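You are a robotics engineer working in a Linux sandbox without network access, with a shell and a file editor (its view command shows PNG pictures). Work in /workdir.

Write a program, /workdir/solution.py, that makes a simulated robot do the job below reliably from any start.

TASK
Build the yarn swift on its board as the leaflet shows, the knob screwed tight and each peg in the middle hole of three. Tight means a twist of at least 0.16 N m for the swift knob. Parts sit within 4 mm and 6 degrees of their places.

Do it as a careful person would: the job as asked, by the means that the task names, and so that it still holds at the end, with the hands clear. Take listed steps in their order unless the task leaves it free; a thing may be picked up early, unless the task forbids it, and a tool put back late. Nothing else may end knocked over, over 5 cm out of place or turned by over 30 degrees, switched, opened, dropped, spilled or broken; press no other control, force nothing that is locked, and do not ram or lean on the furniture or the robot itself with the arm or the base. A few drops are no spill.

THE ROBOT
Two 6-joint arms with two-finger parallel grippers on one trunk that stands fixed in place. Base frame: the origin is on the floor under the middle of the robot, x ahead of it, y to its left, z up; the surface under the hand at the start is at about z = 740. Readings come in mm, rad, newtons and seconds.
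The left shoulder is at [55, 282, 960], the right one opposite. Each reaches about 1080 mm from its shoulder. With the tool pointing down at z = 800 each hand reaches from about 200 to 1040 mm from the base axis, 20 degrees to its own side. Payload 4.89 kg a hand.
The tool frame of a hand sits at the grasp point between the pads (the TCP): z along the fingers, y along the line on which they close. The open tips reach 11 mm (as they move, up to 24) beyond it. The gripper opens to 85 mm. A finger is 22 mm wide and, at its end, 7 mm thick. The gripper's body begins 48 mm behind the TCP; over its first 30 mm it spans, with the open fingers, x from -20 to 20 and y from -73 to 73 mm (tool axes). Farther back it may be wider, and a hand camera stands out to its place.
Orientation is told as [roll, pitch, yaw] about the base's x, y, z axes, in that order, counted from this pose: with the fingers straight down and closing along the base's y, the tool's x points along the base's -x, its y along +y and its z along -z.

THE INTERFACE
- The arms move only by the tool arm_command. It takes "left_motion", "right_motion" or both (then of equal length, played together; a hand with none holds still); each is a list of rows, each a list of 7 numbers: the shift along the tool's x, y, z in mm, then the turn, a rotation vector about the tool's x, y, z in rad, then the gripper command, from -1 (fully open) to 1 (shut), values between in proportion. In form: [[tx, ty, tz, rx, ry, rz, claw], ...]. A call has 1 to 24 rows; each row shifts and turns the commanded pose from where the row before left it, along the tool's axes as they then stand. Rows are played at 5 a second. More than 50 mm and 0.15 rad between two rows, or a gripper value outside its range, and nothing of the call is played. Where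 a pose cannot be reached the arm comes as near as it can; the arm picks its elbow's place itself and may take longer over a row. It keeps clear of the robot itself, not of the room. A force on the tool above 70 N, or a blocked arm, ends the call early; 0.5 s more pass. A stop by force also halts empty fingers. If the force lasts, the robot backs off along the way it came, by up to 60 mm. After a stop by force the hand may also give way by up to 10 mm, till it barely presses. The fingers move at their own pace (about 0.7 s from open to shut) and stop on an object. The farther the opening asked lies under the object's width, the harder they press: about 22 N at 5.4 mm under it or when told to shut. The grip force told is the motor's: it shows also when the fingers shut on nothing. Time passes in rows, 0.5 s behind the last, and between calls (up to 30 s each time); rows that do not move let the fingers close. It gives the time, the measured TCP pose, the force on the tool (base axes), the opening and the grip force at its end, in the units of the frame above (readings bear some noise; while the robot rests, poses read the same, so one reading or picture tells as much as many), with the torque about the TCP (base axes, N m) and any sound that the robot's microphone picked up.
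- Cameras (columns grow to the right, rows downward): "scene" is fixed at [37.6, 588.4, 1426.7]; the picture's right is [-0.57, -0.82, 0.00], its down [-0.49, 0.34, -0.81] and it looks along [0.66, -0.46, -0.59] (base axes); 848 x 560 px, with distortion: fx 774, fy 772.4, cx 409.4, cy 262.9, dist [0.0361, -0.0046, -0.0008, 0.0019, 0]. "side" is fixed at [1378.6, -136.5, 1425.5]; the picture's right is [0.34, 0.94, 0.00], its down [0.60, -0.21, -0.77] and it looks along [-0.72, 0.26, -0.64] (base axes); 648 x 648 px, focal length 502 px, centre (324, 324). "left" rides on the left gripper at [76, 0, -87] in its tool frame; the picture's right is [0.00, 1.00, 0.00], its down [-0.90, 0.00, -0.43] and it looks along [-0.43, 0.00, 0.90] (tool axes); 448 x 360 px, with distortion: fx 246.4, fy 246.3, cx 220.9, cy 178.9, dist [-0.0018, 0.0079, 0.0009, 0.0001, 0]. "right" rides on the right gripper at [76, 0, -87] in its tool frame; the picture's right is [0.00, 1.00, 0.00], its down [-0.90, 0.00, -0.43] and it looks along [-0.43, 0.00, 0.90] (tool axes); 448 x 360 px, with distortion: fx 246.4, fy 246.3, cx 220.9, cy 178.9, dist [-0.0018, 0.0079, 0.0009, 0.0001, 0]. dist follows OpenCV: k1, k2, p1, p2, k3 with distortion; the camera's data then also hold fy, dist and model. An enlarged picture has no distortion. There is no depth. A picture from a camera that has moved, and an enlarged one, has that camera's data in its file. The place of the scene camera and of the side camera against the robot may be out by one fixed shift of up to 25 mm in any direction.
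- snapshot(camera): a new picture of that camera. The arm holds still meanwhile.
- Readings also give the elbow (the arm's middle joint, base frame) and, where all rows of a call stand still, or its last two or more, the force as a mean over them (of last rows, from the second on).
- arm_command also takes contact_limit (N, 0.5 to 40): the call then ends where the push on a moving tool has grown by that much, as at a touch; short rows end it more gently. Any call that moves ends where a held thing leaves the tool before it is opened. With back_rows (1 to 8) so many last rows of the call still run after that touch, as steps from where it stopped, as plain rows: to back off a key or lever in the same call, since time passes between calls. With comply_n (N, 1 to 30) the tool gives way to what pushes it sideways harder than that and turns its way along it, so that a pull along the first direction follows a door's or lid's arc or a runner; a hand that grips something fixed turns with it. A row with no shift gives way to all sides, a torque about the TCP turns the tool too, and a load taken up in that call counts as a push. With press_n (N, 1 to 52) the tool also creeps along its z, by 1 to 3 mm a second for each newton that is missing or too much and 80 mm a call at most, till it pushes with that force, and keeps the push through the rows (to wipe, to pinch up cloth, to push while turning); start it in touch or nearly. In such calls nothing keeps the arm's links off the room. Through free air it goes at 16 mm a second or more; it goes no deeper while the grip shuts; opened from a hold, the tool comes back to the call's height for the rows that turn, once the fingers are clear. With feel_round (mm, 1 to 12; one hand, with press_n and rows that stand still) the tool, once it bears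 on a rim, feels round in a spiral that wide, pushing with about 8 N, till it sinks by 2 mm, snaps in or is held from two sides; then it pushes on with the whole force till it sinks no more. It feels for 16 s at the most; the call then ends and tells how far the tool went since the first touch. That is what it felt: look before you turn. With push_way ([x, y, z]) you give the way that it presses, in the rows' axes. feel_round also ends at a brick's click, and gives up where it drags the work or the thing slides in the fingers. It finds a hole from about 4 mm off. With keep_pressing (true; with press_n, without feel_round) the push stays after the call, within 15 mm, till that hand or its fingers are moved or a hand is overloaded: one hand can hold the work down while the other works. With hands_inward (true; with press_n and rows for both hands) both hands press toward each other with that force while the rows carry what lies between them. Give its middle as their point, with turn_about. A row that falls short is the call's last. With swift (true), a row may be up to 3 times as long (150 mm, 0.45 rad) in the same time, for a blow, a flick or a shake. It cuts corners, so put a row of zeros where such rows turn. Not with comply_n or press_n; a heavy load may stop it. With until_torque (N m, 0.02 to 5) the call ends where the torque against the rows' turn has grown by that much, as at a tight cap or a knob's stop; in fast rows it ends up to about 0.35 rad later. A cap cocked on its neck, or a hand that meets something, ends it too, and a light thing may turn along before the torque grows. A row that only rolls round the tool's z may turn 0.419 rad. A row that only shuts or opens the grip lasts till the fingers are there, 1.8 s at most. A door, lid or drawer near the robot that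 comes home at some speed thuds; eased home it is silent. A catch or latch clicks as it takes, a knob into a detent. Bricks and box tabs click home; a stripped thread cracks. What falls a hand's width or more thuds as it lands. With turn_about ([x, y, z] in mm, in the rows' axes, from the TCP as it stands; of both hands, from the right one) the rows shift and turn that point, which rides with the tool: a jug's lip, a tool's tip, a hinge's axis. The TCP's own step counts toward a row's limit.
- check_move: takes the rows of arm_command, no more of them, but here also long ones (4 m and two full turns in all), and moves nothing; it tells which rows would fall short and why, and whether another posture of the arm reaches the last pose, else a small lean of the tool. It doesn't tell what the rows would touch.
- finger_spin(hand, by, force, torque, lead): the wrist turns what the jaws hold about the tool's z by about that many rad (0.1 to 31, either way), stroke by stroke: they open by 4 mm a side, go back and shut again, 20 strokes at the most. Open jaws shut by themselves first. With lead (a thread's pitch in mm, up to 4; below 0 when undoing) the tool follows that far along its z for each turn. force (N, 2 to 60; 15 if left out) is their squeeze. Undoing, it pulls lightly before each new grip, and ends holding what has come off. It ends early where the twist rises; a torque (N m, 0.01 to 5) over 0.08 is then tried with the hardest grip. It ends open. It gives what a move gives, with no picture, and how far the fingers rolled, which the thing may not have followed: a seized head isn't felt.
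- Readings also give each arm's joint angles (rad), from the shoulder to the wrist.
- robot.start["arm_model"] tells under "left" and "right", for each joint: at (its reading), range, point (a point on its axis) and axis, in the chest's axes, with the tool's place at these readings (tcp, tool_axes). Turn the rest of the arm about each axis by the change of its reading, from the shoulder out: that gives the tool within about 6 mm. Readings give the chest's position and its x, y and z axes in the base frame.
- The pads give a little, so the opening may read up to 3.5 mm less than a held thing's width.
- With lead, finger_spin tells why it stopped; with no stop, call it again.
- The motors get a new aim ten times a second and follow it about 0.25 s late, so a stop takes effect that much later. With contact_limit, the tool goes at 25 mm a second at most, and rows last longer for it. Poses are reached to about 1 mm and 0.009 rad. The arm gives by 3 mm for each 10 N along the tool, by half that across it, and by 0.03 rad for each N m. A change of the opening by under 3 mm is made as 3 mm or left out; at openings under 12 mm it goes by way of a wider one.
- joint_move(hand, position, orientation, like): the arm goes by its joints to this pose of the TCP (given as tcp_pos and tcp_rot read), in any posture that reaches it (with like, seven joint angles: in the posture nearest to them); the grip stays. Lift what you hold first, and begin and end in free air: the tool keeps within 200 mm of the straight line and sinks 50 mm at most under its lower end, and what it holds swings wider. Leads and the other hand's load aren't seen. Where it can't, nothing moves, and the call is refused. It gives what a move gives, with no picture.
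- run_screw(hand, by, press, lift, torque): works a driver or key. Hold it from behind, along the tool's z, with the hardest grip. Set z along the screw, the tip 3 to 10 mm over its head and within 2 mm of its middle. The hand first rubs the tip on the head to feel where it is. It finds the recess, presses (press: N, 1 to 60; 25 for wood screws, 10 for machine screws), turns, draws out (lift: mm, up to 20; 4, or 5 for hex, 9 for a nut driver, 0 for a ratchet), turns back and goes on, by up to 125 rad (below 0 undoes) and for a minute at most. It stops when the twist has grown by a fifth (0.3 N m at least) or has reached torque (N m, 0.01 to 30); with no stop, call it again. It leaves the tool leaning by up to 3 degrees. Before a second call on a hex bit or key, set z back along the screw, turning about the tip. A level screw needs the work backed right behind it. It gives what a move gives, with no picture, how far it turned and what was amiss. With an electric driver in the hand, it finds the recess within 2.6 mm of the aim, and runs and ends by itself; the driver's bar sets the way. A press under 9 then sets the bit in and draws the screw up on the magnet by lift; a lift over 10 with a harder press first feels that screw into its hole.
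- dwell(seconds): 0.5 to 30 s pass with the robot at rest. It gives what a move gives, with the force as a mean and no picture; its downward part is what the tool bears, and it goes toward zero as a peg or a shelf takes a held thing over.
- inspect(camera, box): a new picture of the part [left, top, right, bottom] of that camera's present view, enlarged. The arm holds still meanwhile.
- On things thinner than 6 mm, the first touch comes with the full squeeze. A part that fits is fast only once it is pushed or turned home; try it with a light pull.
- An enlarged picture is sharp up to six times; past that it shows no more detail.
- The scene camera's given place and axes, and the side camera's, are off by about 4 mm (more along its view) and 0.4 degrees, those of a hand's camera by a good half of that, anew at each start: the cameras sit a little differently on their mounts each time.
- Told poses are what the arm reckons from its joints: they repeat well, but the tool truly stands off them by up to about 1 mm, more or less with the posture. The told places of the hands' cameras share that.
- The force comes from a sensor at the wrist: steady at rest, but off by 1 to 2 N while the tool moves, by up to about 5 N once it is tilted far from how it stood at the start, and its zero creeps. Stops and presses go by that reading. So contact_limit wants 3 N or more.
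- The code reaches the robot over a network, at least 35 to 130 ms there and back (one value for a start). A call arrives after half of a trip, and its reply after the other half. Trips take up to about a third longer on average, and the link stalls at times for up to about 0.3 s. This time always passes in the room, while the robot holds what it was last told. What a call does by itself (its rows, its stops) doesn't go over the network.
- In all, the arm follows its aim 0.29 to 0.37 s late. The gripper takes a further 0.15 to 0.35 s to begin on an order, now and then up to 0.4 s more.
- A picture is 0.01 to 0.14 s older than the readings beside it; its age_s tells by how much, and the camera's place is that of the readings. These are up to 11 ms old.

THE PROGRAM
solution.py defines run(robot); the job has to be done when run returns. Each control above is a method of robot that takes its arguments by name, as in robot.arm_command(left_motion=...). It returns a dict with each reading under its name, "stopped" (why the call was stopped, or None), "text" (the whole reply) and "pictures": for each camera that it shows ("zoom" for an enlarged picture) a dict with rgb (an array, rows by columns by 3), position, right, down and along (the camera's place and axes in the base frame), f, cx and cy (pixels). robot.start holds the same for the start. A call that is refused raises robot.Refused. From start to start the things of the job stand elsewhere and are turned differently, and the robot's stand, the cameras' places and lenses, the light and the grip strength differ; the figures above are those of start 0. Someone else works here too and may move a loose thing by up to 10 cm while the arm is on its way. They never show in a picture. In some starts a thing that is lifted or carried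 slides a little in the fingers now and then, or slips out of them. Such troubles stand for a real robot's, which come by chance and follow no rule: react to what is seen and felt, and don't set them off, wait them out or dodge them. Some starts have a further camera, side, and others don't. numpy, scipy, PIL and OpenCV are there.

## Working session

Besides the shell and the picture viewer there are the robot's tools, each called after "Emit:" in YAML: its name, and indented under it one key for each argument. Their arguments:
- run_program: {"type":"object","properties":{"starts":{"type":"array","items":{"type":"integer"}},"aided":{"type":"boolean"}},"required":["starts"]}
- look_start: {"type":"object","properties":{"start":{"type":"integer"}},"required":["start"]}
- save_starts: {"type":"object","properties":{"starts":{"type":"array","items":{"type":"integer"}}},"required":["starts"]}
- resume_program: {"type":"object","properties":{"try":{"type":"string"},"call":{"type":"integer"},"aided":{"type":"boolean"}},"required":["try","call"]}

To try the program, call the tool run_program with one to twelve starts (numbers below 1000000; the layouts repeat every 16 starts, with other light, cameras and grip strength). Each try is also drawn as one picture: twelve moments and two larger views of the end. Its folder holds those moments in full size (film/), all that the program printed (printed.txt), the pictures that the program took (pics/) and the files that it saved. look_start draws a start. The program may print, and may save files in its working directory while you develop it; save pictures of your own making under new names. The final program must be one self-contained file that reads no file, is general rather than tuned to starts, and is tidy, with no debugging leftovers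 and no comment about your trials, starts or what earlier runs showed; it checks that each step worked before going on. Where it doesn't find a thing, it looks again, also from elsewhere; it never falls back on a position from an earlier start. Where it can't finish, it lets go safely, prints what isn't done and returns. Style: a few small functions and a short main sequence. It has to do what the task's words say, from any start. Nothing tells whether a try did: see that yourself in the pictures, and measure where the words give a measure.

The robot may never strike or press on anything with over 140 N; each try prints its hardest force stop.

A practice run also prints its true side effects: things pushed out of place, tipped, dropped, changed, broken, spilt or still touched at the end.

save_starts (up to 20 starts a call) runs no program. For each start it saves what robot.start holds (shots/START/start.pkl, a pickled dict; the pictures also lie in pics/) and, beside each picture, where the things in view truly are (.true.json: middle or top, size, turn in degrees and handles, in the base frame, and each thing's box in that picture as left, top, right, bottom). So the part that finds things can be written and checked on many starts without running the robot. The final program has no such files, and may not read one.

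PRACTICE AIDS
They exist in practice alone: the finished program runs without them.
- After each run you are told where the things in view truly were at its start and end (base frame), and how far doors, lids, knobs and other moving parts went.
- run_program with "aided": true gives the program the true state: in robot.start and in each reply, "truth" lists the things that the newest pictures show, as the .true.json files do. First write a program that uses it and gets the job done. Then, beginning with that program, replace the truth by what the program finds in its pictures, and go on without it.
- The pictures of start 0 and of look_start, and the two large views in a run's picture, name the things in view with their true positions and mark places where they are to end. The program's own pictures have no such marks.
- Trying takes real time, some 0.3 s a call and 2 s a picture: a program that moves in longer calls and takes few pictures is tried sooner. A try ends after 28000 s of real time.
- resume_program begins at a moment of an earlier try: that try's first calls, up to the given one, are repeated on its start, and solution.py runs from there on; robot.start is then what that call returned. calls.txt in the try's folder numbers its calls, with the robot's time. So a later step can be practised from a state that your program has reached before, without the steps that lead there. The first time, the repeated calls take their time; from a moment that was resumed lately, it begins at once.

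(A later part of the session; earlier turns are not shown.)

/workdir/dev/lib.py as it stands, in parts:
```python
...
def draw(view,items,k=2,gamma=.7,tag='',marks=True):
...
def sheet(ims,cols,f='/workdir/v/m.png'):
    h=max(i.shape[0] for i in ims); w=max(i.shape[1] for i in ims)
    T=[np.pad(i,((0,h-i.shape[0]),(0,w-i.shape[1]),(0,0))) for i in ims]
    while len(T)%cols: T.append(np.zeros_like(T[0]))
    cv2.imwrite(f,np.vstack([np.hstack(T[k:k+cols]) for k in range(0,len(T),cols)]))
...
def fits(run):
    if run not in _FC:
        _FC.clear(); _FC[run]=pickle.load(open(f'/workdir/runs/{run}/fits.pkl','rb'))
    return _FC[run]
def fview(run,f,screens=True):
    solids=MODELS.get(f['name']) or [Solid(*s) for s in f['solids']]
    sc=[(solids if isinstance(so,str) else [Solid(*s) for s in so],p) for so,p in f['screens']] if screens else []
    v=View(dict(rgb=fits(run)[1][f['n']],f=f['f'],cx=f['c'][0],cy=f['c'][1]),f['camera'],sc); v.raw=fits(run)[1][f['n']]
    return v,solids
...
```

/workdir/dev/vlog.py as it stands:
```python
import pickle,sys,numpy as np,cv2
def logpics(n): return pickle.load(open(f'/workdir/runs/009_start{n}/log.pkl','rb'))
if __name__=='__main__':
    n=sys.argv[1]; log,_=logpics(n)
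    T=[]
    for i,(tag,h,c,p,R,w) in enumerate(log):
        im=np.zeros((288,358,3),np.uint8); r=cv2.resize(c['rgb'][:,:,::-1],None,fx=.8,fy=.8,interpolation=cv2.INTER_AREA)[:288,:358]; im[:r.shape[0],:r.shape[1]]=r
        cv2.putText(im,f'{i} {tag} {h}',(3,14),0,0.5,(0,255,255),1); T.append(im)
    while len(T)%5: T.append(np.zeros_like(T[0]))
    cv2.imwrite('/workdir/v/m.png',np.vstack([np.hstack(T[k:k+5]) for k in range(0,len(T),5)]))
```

Emit:
run_program:
  starts: [1,2,6,15]
  aided: true

```text
start 1: the program ran to its end; ended at 213 s after 115 calls; force stops 0; side effects: none; picture: runs/020_start1/film.png
truly, at the start (base frame, mm): bearing washer middle [856.0, 93.0, 757.0], turned -56.0 degrees; pale swift arm middle [685.0, -40.0, 761.0], turned -90.0 degrees; dark swift arm middle [585.0, -60.0, 760.0], turned 95.0 degrees; swift peg middle [735.0, 230.0, 797.0], turned -90.0 degrees; swift peg middle [805.0, 230.0, 797.0], turned -90.0 degrees; swift peg middle [735.0, -310.0, 797.0], turned -90.0 degrees; swift peg middle [805.0, -310.0, 797.0], turned -90.0 degrees; swift knob middle [894.0, -345.0, 768.0], turned -118.0 degrees; swift board middle [755.0, -40.0, 755.0], turned -90.0 degrees; swift base middle [805.0, -40.0, 783.0], turned -90.0 degrees
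truly, at the end (base frame, mm): bearing washer middle [805.0, -40.0, 779.0], turned -105.0 degrees; pale swift arm middle [682.0, -38.0, 761.0], turned -90.0 degrees; dark swift arm middle [585.0, -60.0, 760.0], turned 95.0 degrees; swift peg middle [735.0, 230.0, 797.0], turned -90.0 degrees; swift peg middle [805.0, 230.0, 797.0], turned -90.0 degrees; swift peg middle [735.0, -310.0, 797.0], turned -90.0 degrees; swift peg middle [805.0, -310.0, 797.0], turned -90.0 degrees; swift knob middle [894.0, -345.0, 768.0], turned -118.0 degrees
Not done: pale arm, dark arm, knob, peg, peg, peg, peg
clock 213 real 241 pics 58

start 2: the program ran to its end; ended at 715 s after 363 calls; force stops 0; side effects: none; picture: runs/020_start2/film.png
truly, at the start (base frame, mm): bearing washer middle [921.0, 215.0, 757.0], turned 41.0 degrees; pale swift arm middle [785.0, 60.0, 761.0], turned -90.0 degrees; dark swift arm middle [725.0, 60.0, 761.0], turned -90.0 degrees; swift peg middle [835.0, 330.0, 797.0], turned -90.0 degrees; swift peg middle [905.0, 330.0, 797.0], turned -90.0 degrees; swift peg middle [835.0, -210.0, 797.0], turned -90.0 degrees; swift peg middle [905.0, -210.0, 797.0], turned -90.0 degrees; swift knob middle [1086.0, -133.0, 756.0], turned 102.0 degrees; swift board middle [855.0, 60.0, 755.0], turned -90.0 degrees
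truly, at the end (base frame, mm): bearing washer middle [906.0, 60.0, 779.0], turned 15.0 degrees; pale swift arm middle [764.0, -91.0, 761.0], turned -90.0 degrees; dark swift arm middle [720.0, 60.0, 761.0], turned -91.0 degrees; swift peg middle [835.0, 330.0, 797.0], turned -90.0 degrees; swift peg middle [905.0, 330.0, 797.0], turned -90.0 degrees; swift peg middle [835.0, -210.0, 797.0], turned -90.0 degrees; swift peg middle [905.0, -210.0, 797.0], turned -90.0 degrees; swift knob middle [1086.0, -133.0, 756.0], turned 102.0 degrees
Not done: pale arm, dark arm, knob, peg, peg, peg, peg
clock 715 real 790 pics 166

start 6: the program ran to its end; ended at 496 s after 277 calls; force stops 0; side effects: none; picture: runs/020_start6/film.png
truly, at the start (base frame, mm): bearing washer middle [864.0, 110.0, 757.0], turned 103.0 degrees; pale swift arm middle [735.0, -90.0, 761.0], turned -90.0 degrees; dark swift arm middle [646.0, -115.0, 761.0], turned 95.0 degrees; swift peg middle [785.0, 180.0, 797.0], turned -90.0 degrees; swift peg middle [855.0, 180.0, 797.0], turned -90.0 degrees; swift peg middle [785.0, -360.0, 797.0], turned -90.0 degrees; swift peg middle [855.0, -360.0, 797.0], turned -90.0 degrees; swift knob middle [948.0, -308.0, 768.0], turned 29.0 degrees; swift board middle [805.0, -90.0, 755.0], turned -90.0 degrees
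truly, at the end (base frame, mm): bearing washer middle [855.0, -90.0, 779.0], turned 80.0 degrees; pale swift arm middle [749.0, -83.0, 761.0], turned -92.0 degrees; dark swift arm middle [646.0, -115.0, 761.0], turned 95.0 degrees; swift peg middle [785.0, 180.0, 797.0], turned -90.0 degrees; swift peg middle [855.0, 180.0, 797.0], turned -90.0 degrees; swift peg middle [785.0, -360.0, 797.0], turned -90.0 degrees; swift peg middle [855.0, -360.0, 797.0], turned -90.0 degrees; swift knob middle [948.0, -308.0, 768.0], turned 29.0 degrees
Not done: pale arm, dark arm, knob, peg, peg, peg, peg
clock 496 real 565 pics 155

start 15: the program ran to its end; ended at 1104 s after 564 calls; force stops 0; side effects: none; picture: runs/020_start15/film.png
truly, at the start (base frame, mm): bearing washer middle [873.0, 259.0, 757.0], turned -41.0 degrees; pale swift arm middle [735.0, 60.0, 761.0], turned -90.0 degrees; dark swift arm middle [675.0, 60.0, 761.0], turned -90.0 degrees; swift peg middle [785.0, 330.0, 797.0], turned -90.0 degrees; swift peg middle [855.0, 330.0, 797.0], turned -90.0 degrees; swift peg middle [785.0, -210.0, 797.0], turned -90.0 degrees; swift peg middle [855.0, -210.0, 797.0], turned -90.0 degrees; swift knob middle [960.0, -103.0, 768.0], turned 47.0 degrees; swift board middle [805.0, 60.0, 755.0], turned -90.0 degrees
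truly, at the end (base frame, mm): bearing washer middle [854.0, 60.0, 779.0], turned -106.0 degrees; pale swift arm middle [854.0, 60.0, 793.0], turned -85.0 degrees; dark swift arm middle [854.0, 60.0, 793.0], turned 5.0 degrees; swift peg middle [785.0, 330.0, 797.0], turned -90.0 degrees; swift peg middle [855.0, 330.0, 797.0], turned -90.0 degrees; swift peg middle [785.0, -210.0, 797.0], turned -90.0 degrees; swift peg middle [855.0, -210.0, 797.0], turned -90.0 degrees; swift knob middle [960.0, -103.0, 768.0], turned 47.0 degrees; swift base middle [855.0, 60.0, 783.0], turned -90.0 degrees; swift board middle [805.0, 60.0, 755.0], turned -90.0 degrees
clock 1103 real 1257 pics 297
```

```bash
cd /workdir && python dev/drops.py 020
```

```text
020_start1 | 113 !the right hand was stopped on its way | r0 [199 stopped in row 5 (right hand): the held thing left the tool; the comma] | 199 !the right hand was stopped on its way | GAVE UP 
020_start2 
  97 pale arm at [-75 -0 93] > [-150 1 8]/180/-89 drag | l-180 swap 
  297 pale arm at [-100 -18 126] > [-123 -19 8]/0/89 | l-5 
  425 pale arm at [-30 -5 92] > [-46 -2 35]/90/89 | l-151 swap put | 546 !the right hand was stopped on its way set_down | l-5 | 618 !the fingers met something on their way to the pale arm | l-5 | 702 !the fingers met something on their way to the pale arm | GAVE UP 
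020_start6 
  103 pale arm at [-119 1 74] > [-119 2 10]/0/-90 | r0 
  212 pale arm at [-29 0 94] > [-107 8 13]/15/-92 | l-15 
  282 pale arm at [-106 7 63] > [-106 8 10]/0/-92 | l-25 | 372 !the pale arm is not where it should be | l-25 | 483 !the pale arm is not where it should be | GAVE UP 
020_start15 
  102 pale arm at [-118 1 94] > [-119 -1 9]/0/-90 | l0 
  198 pale arm at [-89 -0 93] > [-106 0 12]/15/-90 | l35 | 267 !the pale arm is not held squarely set_down drag | l0 
  454 pale arm at [ 1 -0 114] > [-116 26 14]/90/-95 | l-29 swap put | l0 
  791 dark arm at [-87 -10 106] > [-108 -18 9]/0/-66 | l0 
  970 dark arm at [-47 -13 165] > [-108 -62 9]/0/-61 | l0 
  1040 dark arm at [-108 -62 157] > [-107 -60 9]/0/-61 | l0 put 
```

```bash
cd /workdir && awk '$1>95' runs/020_start1/log.txt | grep -v "fit#.*\(peg\|knob\|dark\)" | cut -c1-230 | head -50
```

```text
  96.3    cmd r 2  [450.1, -417.8, 1102.3] w 41.2 f [-0.1, -0.7, 0.0] mz 0.01 q4 1.92 q7 -0.34  
 101.8    cmd l 24  [451.3, 420.5, 1099.9] w 53.1 f [-0.3, -0.1, -0.1] mz -0.01 q4 1.93 q7 -0.35  
 106.9    cmd r 22  [685.2, -8.5, 824.4] w 41.2 f [-0.3, -0.4, -0.3] mz 0.0 q4 1.32 q7 -1.16  
 106.9   fit#33 pale 1.00 [684.8 -40.6 761.3] tilt 0.2 hd 89.8 moved [-0.8  0.4 -0.1] err [-0.2 -0.6  0.3] true tilt 0 yaw -90.0
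 108.1    cmd r 2  [685.3, -8.5, 809.8] w 41.2 f [-0.7, -0.5, 0.0] mz 0.0 q4 1.33 q7 -1.16  
 110.4    cmd r 8 {'contact_limit': 6} [684.6, -8.5, 778.7] w 41.2 f [0.3, -0.8, -0.1] mz 0.01 q4 1.35 q7 -1.16  
 112.1    cmd r 2  [684.7, -8.6, 778.7] w 27.9 f [0.1, -0.8, -0.4] mz 0.02 q4 1.35 q7 -1.16  
 113.8    cmd r 5  [684.5, -8.5, 823.5] w 0.0 f [-0.3, 0.1, -0.4] mz 0.0 q4 1.33 q7 -1.16 STOP stopped in row 5 (right hand): the held thing left the tool; the commanded pose is now the 
 113.8 ! take the right hand was stopped on its way
 113.8 ! install the right hand was stopped on its way
 113.8 ! MISHAP the right hand was stopped on its way
 113.8 > free_hands
 114.9    cmd l 2  [451.3, 420.5, 1099.8] w 53.1 f [-0.2, -0.2, -0.3] mz 0.01 q4 1.93 q7 -0.35  
 116.0    cmd r 2  [684.5, -8.6, 823.4] w 0.0 f [0.0, 0.0, -0.3] mz -0.01 q4 1.33 q7 -1.16  
 116.0 > release right
 117.4    cmd r 2  [684.5, -8.5, 823.4] w 16.0 f [-0.1, 0.2, -0.6] mz 0.0 q4 1.33 q7 -1.16  
 118.7    cmd r 3  [684.3, -8.5, 868.8] w 16.0 f [0.2, -0.6, -0.3] mz -0.01 q4 1.29 q7 -1.16  
 118.7 > survey
 122.7    cmd r 16  [746.4, -300.3, 1092.5] w 16.0 f [0.0, -0.9, -0.9] mz 0.0 q4 1.21 q7 -1.30  
 124.5    cmd r 2  [746.4, -300.3, 1092.4] w 85.3 f [0.0, -1.0, -0.7] mz -0.01 q4 1.21 q7 -1.30  
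 124.5   fit#35 pale 0.26 [805.8 -21.5 800.5] tilt 170.4 hd 88.6 moved [ 0.4 19.   7.3] err [122.8  16.5  39.5] true tilt 0 yaw -90.0
 124.5   fit#36 pale 0.69 [683.6 -39.2 761. ] tilt 0.3 hd 89.6 moved [-0.4 30.3 -0.7] err [ 0.6 -1.2 -0. ] true tilt 0 yaw -90.0
 124.5   fit#37 pale 0.68 [682.2  -3.9 741.4] tilt 1.9 hd 89.7 moved [ -4.5 -30.5 -20.2] err [ -0.8  34.1 -19.6] true tilt 0 yaw -90.0
 124.5   fit#38 pale 0.56 [ 683.2 -104.1  764.1] tilt 179.9 hd 89.6 moved [-1.  43.4  2.5] err [  0.2 -66.1   3.1] true tilt 0 yaw -90.0
 153.7    cmd r 17  [449.9, -420.8, 1100.4] w 85.3 f [-0.5, -0.1, -0.3] mz 0.0 q4 1.93 q7 -0.35  
 158.8    cmd l 22  [683.2, -39.7, 973.3] w 53.1 f [-0.4, 0.5, 0.5] mz -0.03 q4 1.21 q7 0.47  
 160.5    cmd l 2  [683.2, -39.7, 973.3] w 85.3 f [-0.3, 0.8, 0.5] mz -0.03 q4 1.21 q7 0.47  
 160.5   fit#52 pale 0.25 [809.  -16.2 799. ] tilt 90.0 hd 97.5 moved [ 3.6 24.3  5.8] err [126.   21.8  38. ] true tilt 0 yaw -90.0
 160.5   fit#53 pale 0.99 [683.6 -38.7 761.3] tilt 0.1 hd 89.8 moved [-0.3  0.7 -0.4] err [ 0.6 -0.7  0.3] true tilt 0 yaw -90.0
 175.4    cmd l 22  [448.6, 418.8, 1101.2] w 85.3 f [-0.1, -0.3, 0.1] mz 0.0 q4 1.93 q7 -0.35  
 179.7    cmd r 18  [580.4, -56.7, 971.7] w 85.3 f [-0.4, -0.1, -0.4] mz 0.01 q4 1.70 q7 0.34  
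 180.8    cmd r 2  [580.4, -56.7, 971.7] w 85.3 f [-0.5, -0.1, -0.5] mz 0.01 q4 1.70 q7 0.34  
 180.8 SAVED 101 [0, 1, 1, 1, 4]
 180.8 > install pale arm
 180.8 > choose pale arm
 180.8   plan right cost 6.3 inlean -0 grip [32.   0.  17.7] from [683.6 -38.7 761.3] tilt 0.1 hd 89.8 to [805.4 -40.5 793.2] tilt 0.4 hd 90.3
 180.8 > take pale arm
 188.4    cmd r 2  [580.4, -56.7, 971.7] w 41.6 f [-0.7, -0.6, -0.5] mz 0.02 q4 1.70 q7 0.34  
 192.7    cmd r 18  [683.4, -6.1, 823.9] w 41.6 f [0.0, -0.4, 0.3] mz 0.0 q4 1.32 q7 -1.16  
 192.7   fit#58 pale 1.00 [683.  -38.5 761.4] tilt 0.3 hd 89.6 moved [-0.5  0.2  0.1] err [ 0.  -0.5  0.4] true tilt 0 yaw -90.0
 193.9    cmd r 2  [684.1, -7.3, 809.5] w 41.6 f [0.4, -0.7, -0.1] mz 0.0 q4 1.33 q7 -1.16  
 196.2    cmd r 8 {'contact_limit': 6} [683.6, -6.4, 778.9] w 41.6 f [0.0, -0.1, -0.1] mz 0.01 q4 1.35 q7 -1.16  
 197.9    cmd r 2  [683.6, -6.4, 779.0] w 27.9 f [0.0, -0.1, -0.4] mz 0.0 q4 1.35 q7 -1.16  
 199.5    cmd r 5  [683.5, -5.7, 823.5] w 0.0 f [0.0, -0.5, -0.7] mz -0.01 q4 1.32 q7 -1.16 STOP stopped in row 5 (right hand): the held thing left the tool; the commanded pose is now the 
 199.5 ! take the right hand was stopped on its way
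 199.5 ! install the right hand was stopped on its way
 199.5 ! MISHAP the right hand was stopped on its way
 199.5 ! GAVE UP
 199.5 > free_hands
 200.6    cmd l 2  [448.6, 418.7, 1101.1] w 85.3 f [-0.2, -0.2, -0.2] mz 0.0 q4 1.93 q7 -0.35  
```

```bash
cd /workdir && awk '$1>515 && $1<620' runs/020_start2/log.txt | grep -v "fit#.*\(peg\|knob\)" | cut -c1-230 | head -70; echo; awk '$1>282 && $1<373' runs/020_start6/log.txt | grep -v "fit#.*\(peg\|knob\)" | cut -c1-230 | tail -22
```

```text
 515.7    cmd r 7 {'contact_limit': 6} [604.1, -44.5, 941.8] w 41.2 f [0.5, 3.0, 0.2] mz 0.33 q4 0.76 q7 -1.35  
 517.4    cmd r 2  [604.2, -44.6, 941.8] w 28.1 f [0.5, 2.8, 1.1] mz 0.36 q4 0.76 q7 -1.35  
 517.4 > release left
 519.1    cmd l 2  [578.0, 32.1, 943.4] w 41.2 f [0.2, -0.2, 0.1] mz 0.1 q4 2.02 q7 2.00  
 520.4    cmd l 3  [546.9, 32.4, 975.5] w 41.2 f [0.2, -0.4, -0.3] mz 0.13 q4 2.06 q7 2.03  
 520.4 > put right
 526.0    cmd l 24  [452.3, 402.4, 1094.4] w 41.2 f [0.1, -0.7, -0.9] mz -0.02 q4 1.96 q7 -0.24  
 527.5    cmd l 4  [449.2, 419.5, 1099.6] w 41.2 f [-0.1, -0.3, -0.8] mz -0.01 q4 1.93 q7 -0.35  
 533.0    cmd r 24  [849.4, -1.7, 880.7] w 28.1 f [-1.2, 0.5, 0.0] mz 0.0 q4 0.10 q7 -1.25  
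 534.8    cmd r 5  [869.2, 1.7, 855.9] w 28.1 f [-0.7, 0.4, 0.1] mz -0.01 q4 0.03 q7 -1.24  
 534.8 > insert right
 534.8 > line_up right
 534.8   fit#122 pale 0.93 [869.7  47.1 837.7] tilt 0.6 hd 89.9 moved [ 0.1  0.6 -0.5] err [ 0.7  1.1 -0.3] true tilt 1 yaw -90.0
 534.8   fit#122 base 0.96 [906.2  59.9 752.4] tilt 0.1 hd 0.2 moved [ 0.6  0.4 -0.3] err [ 0.2 -0.1  0.9] true tilt 0 yaw -90.0 pale [(-90.0, 1)]
 535.9    cmd r 7  [871.4, 1.7, 854.8] w 28.1 f [-0.1, -0.5, 0.1] mz 0.02 q4 0.03 q7 -1.24  ['right hand out of reach, approached as far as the arm can: row 1 (row 1: joint 3 at its end (1 is at the shoulder); short by 5.0 mm and 
 535.9 ! line_up the right hand was stopped on its way
 535.9 ! insert the right hand was stopped on its way
 537.0    cmd r 2  [871.5, 1.7, 854.7] w 28.1 f [-0.5, -0.6, -0.2] mz 0.01 q4 0.03 q7 -1.24  
 538.1    cmd r 2  [871.5, 1.7, 854.7] w 28.1 f [-0.4, -0.4, 0.0] mz 0.02 q4 0.03 q7 -1.24  
 538.1 > insert right
 538.1 > line_up right
 538.1   fit#123 pale 0.93 [872.   47.3 836.8] tilt 0.7 hd 89.9 moved [ 0.  0. -0.] err [ 0.   0.3 -1.2] true tilt 1 yaw -90.0
 538.1   fit#123 base 0.97 [906.3  60.1 752.3] tilt 0.1 hd 0.3 moved [ 0.   0.1 -0.4] err [0.3 0.1 0.8] true tilt 0 yaw -90.0 pale [(-90.0, 1)]
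 539.3    cmd r 6  [871.5, 1.7, 854.7] w 28.1 f [-0.2, -0.3, 0.1] mz 0.02 q4 0.03 q7 -1.24  ['right hand out of reach, approached as far as the arm can: row 1 (row 1: joint 3 at its end (1 is at the shoulder); short by 7.0 mm and 
 539.3 ! line_up the right hand was stopped on its way
 539.3 ! insert the right hand was stopped on its way
 540.4    cmd r 2  [871.5, 1.7, 854.7] w 28.1 f [-0.3, -0.4, 0.1] mz 0.01 q4 0.03 q7 -1.24  
 541.5    cmd r 2  [871.7, 2.6, 854.9] w 28.1 f [-0.3, -0.2, 1.0] mz 0.01 q4 0.04 q7 -1.24  
 541.5 > insert right
 541.5 > line_up right
 541.5   fit#124 pale 0.92 [872.5  47.7 836.6] tilt 0.4 hd 89.9 moved [0. 0. 0.] err [ 0.5  0.7 -0.4] true tilt 1 yaw -90.0
 541.5   fit#124 base 0.95 [906.1  60.  752.3] tilt 0.1 hd 0.2 moved [-0.1 -0.1 -0.3] err [ 0.1 -0.   0.8] true tilt 0 yaw -90.0 pale [(-90.0, 1)]
 542.6    cmd r 6  [872.7, 1.5, 854.4] w 28.1 f [-0.9, 0.2, 0.6] mz 0.0 q4 0.04 q7 -1.24  ['right hand out of reach, approached as far as the arm can: row 1 (row 1: joint 3 at its end (1 is at the shoulder); short by 6.0 mm and 0.
 542.6 ! line_up the right hand was stopped on its way
 542.6 ! insert the right hand was stopped on its way
 543.7    cmd r 2  [872.7, 1.5, 854.3] w 28.1 f [-1.2, -0.1, 0.4] mz 0.0 q4 0.04 q7 -1.24  
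 544.9    cmd r 2  [872.7, 1.8, 855.1] w 28.1 f [-0.9, 0.4, -0.1] mz 0.0 q4 0.02 q7 -1.24  
 544.9 > insert right
 544.9 > line_up right
 544.9   fit#125 pale 0.92 [873.4  47.  837. ] tilt 0.5 hd 89.9 moved [-0. -0.  0.] err [ 0.4 -0.  -1. ] true tilt 1 yaw -90.0
 544.9   fit#125 base 0.96 [906.3  59.6 752.3] tilt 0.1 hd 0.2 moved [ 0.2 -0.4 -0.3] err [ 0.3 -0.4  0.8] true tilt 0 yaw -90.0 pale [(-90.0, 1)]
 546.0    cmd r 6  [873.3, 3.0, 854.8] w 28.1 f [-0.9, -0.5, -0.7] mz -0.02 q4 0.04 q7 -1.24  ['right hand out of reach, approached as far as the arm can: row 1 (row 1: joint 3 at its end (1 is at the shoulder); short by 6.0 mm an
 546.0 ! line_up the right hand was stopped on its way
 546.0 ! insert the right hand was stopped on its way
 546.0 ! put the right hand was stopped on its way
 546.0 ! install the right hand was stopped on its way
 546.0 ! MISHAP the right hand was stopped on its way
 546.0 > free_hands
 547.1    cmd l 2  [449.2, 419.6, 1099.6] w 41.2 f [0.1, -0.1, -0.7] mz -0.01 q4 1.93 q7 -0.35  
 548.2    cmd r 2  [873.3, 2.9, 854.9] w 28.1 f [-1.0, -0.7, -0.3] mz -0.02 q4 0.04 q7 -1.24  
 549.5    cmd r 3  [864.0, -0.8, 900.0] w 28.1 f [-0.3, 0.7, 0.3] mz 0.0 q4 0.14 q7 -1.24  
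 549.5 > set_down right
 554.3    cmd r 20  [764.9, -136.3, 794.6] w 28.1 f [-0.7, 0.1, 0.7] mz 0.01 q4 1.29 q7 -1.37  
 556.8    cmd r 9 {'contact_limit': 4} [764.4, -136.1, 778.9] w 28.1 f [0.2, -0.1, 1.4] mz -0.03 q4 1.30 q7 -1.37  
 556.8 > release right
 558.7    cmd r 2  [764.6, -136.2, 779.0] w 41.2 f [0.0, -0.2, 0.6] mz 0.02 q4 1.29 q7 -1.37  
 560.0    cmd r 3  [765.0, -135.5, 825.2] w 41.2 f [-0.3, 0.2, 0.6] mz 0.0 q4 1.26 q7 -1.37  
 560.0 > survey
 565.2    cmd r 22  [730.5, -130.5, 1192.1] w 41.2 f [-0.5, -0.7, -0.6] mz 0.01 q4 0.90 q7 0.24  
 567.3    cmd r 2  [730.5, -130.6, 1192.1] w 85.2 f [-0.7, -0.4, -0.8] mz 0.01 q4 0.90 q7 0.24  
 567.3   fit#127 pale 0.24 [884.4  87.2 842.2] tilt 90.0 hd 69.8 moved [-22.   27.6  48.9] err [120.4 178.2  81.2] true tilt 0 yaw -90.0
 567.3   fit#128 pale 0.95 [764.3 -91.2 761.2] tilt 0.1 hd 90.4 moved [ 0.9 -7.4 -0.4] err [ 0.3 -0.2  0.2] true tilt 0 yaw -90.0
 567.3   fit#129 dark 1.00 [719.9  60.1 761.3] tilt 0.0 hd 88.9 moved [-1.2 -0.1 -0.3] err [-0.1  0.1  0.3] true tilt 0 yaw -91.0
 592.8    cmd r 14  [917.4, -210.9, 972.2] w 85.2 f [0.4, -0.9, 1.0] mz 0.03 q4 0.65 q7 0.41  
 593.9    cmd r 2  [917.3, -210.8, 972.1] w 85.2 f [0.3, -0.8, 0.8] mz 0.03 q4 0.65 q7 0.41  
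 601.0    cmd r 22  [448.8, -418.2, 1099.5] w 85.2 f [-0.4, -0.3, 0.6] mz 0.01 q4 1.94 q7 -0.35  
 605.5    cmd l 19  [844.1, 318.8, 1092.6] w 41.2 f [-0.6, 0.0, -0.4] mz 0.02 q4 0.78 q7 -1.31  
 607.2    cmd l 2  [844.1, 318.9, 1092.5] w 85.2 f [-0.5, -0.1, -0.2] mz 0.02 q4 0.78 q7 -1.31  
 607.2 SAVED 313 [0, 1, 1, 1, 4]
 607.2 > install pale arm

 340.5    cmd r 14  [666.2, -282.9, 970.3] w 85.2 f [-0.3, -0.3, 0.1] mz 0.02 q4 1.76 q7 -0.09  
 341.6    cmd r 2  [666.1, -282.9, 970.4] w 85.2 f [-0.3, -0.2, 0.2] mz 0.01 q4 1.76 q7 -0.09  
 341.6   fit#104 dark 0.65 [ 645.4 -116.   760.8] tilt 0.7 hd 95.7 moved [-1.3  1.   0.4] err [-0.6 -1.  -0.2] true tilt 0 yaw 95.0
 341.6   fit#105 dark 0.49 [ 655.8 -217.7  766.1] tilt 90.0 hd 95.6 moved [0.2 7.2 5.7] err [   9.8 -102.7    5.1] true tilt 0 yaw 95.0
 341.6   fit#106 dark 0.43 [ 653.1 -289.7  791.5] tilt 14.9 hd 90.1 moved [-8.4 16.3 31.1] err [   7.1 -174.7   30.5] true tilt 0 yaw 95.0
 341.6   fit#107 dark 0.47 [ 584.8 -253.1  748.4] tilt 0.0 hd 90.2 moved [ 1.2 -1.2  0. ] err [ -61.2 -138.1  -12.6] true tilt 0 yaw 95.0
 353.8    cmd r 11  [646.1, -115.4, 971.5] w 85.2 f [0.0, -0.4, -0.1] mz 0.02 q4 1.64 q7 0.19  
 354.9    cmd r 2  [646.1, -115.5, 971.5] w 85.2 f [0.1, -0.4, 0.3] mz 0.02 q4 1.64 q7 0.19  
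 354.9   fit#111 dark 0.97 [ 646.  -116.1  760.7] tilt 0.2 hd 95.5 moved [-0.8  0.8  0.3] err [-0.  -1.1 -0.3] true tilt 0 yaw 95.0
 354.9 SAVED 202 [0, 1, 1, 1, 4]
 354.9 > install pale arm
 354.9 > choose pale arm
 354.9   plan left cost 10.0 inlean -25 grip [-53.8   0.   18.8] from [748.4 -83.2 760.8] tilt 0.0 hd -92.1 to [855.7 -91.2 792.7] tilt 0.5 hd -90.6
 354.9 > take pale arm
 362.5    cmd l 2  [450.3, 419.6, 1102.8] w 40.8 f [0.1, -0.8, -0.3] mz 0.01 q4 1.92 q7 -0.35  
 366.7    cmd r 17  [450.3, -420.1, 1099.3] w 85.2 f [-0.2, 0.8, 0.3] mz -0.01 q4 1.94 q7 -0.35  
 372.2    cmd l 24  [752.0, -10.2, 821.0] w 40.8 f [-0.8, -0.2, 0.2] mz 0.08 q4 1.26 q7 -1.32  
 372.2   fit#112 pale 0.52 [749.5 -83.4 760.2] tilt 0.6 hd -92.2 moved [ 1.1 -0.2 -0.6] err [ 0.5 -0.4 -0.8] true tilt 0 yaw -92.0
 372.2 ! take the pale arm is not where it should be
 372.2 ! install the pale arm is not where it should be
 372.2 ! MISHAP the pale arm is not where it should be
 372.2 > free_hands
```

```bash
cd /workdir && awk '$1>607 && $1<622' runs/020_start2/log.txt | grep -v "fit#.*\(peg\|knob\)" | cut -c1-230 | head -20; cd dev; python - <<'E'
from lib import *
ims=[]
for run,n in (('020_start6',112),('020_start2',None)):
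    F=[f for f in fits(run)[0] if f['caller']=='sight' and (n is None or f['n']==n)][-1]
    v,s=fview(run,F); ims.append(draw(v,[(s,F['pose'])],k=1.5,tag=run+' %.2f'%F['score']))
sheet(ims,2)
E
```

```text
 607.2    cmd l 2  [844.1, 318.9, 1092.5] w 85.2 f [-0.5, -0.1, -0.2] mz 0.02 q4 0.78 q7 -1.31  
 607.2 SAVED 313 [0, 1, 1, 1, 4]
 607.2 > install pale arm
 607.2 > choose pale arm
 607.2   plan left cost 9.4 inlean -5 grip [-34.    0.   22.6] from [764.3 -91.2 761.2] tilt 0.1 hd -89.6 to [906.3  59.6 793.3] tilt 0.1 hd -89.8
 607.2 > take pale arm
 610.5    cmd l 2  [844.1, 318.9, 1092.6] w 40.8 f [-0.5, 0.2, -0.4] mz 0.01 q4 0.78 q7 -1.31  
 615.0    cmd l 19  [764.6, -54.2, 829.0] w 40.8 f [-0.1, 0.2, -0.3] mz 0.01 q4 0.91 q7 -1.15  
 615.0   fit#143 pale 0.85 [763.4 -92.3 760.9] tilt 0.4 hd -89.5 moved [-0.9 -1.2 -0.3] err [-0.6 -1.3 -0.1] true tilt 0 yaw -90.0
 616.3    cmd l 2  [764.3, -55.5, 812.8] w 40.8 f [-0.2, -0.1, -0.3] mz 0.0 q4 0.91 q7 -1.15  
 618.6    cmd l 7 {'contact_limit': 6} [762.9, -58.1, 786.9] w 40.8 f [0.0, 0.0, 0.8] mz 0.01 q4 0.93 q7 -1.14 STOP stopped in row 7 (left hand): the force on the tool changed by as much as was asked; the c 
 618.6 ! take the fingers met something on their way to the pale arm
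 618.6 ! install the fingers met something on their way to the pale arm
 618.6 ! MISHAP the fingers met something on their way to the pale arm
 618.6 > free_hands
 619.7    cmd l 2  [762.9, -58.1, 787.0] w 40.8 f [-0.3, 0.1, 0.4] mz 0.02 q4 0.93 q7 -1.14  
 619.7 > release left
 620.8    cmd l 2  [763.0, -58.1, 787.0] w 40.8 f [0.0, 0.1, 0.2] mz 0.01 q4 0.93 q7 -1.14  
```

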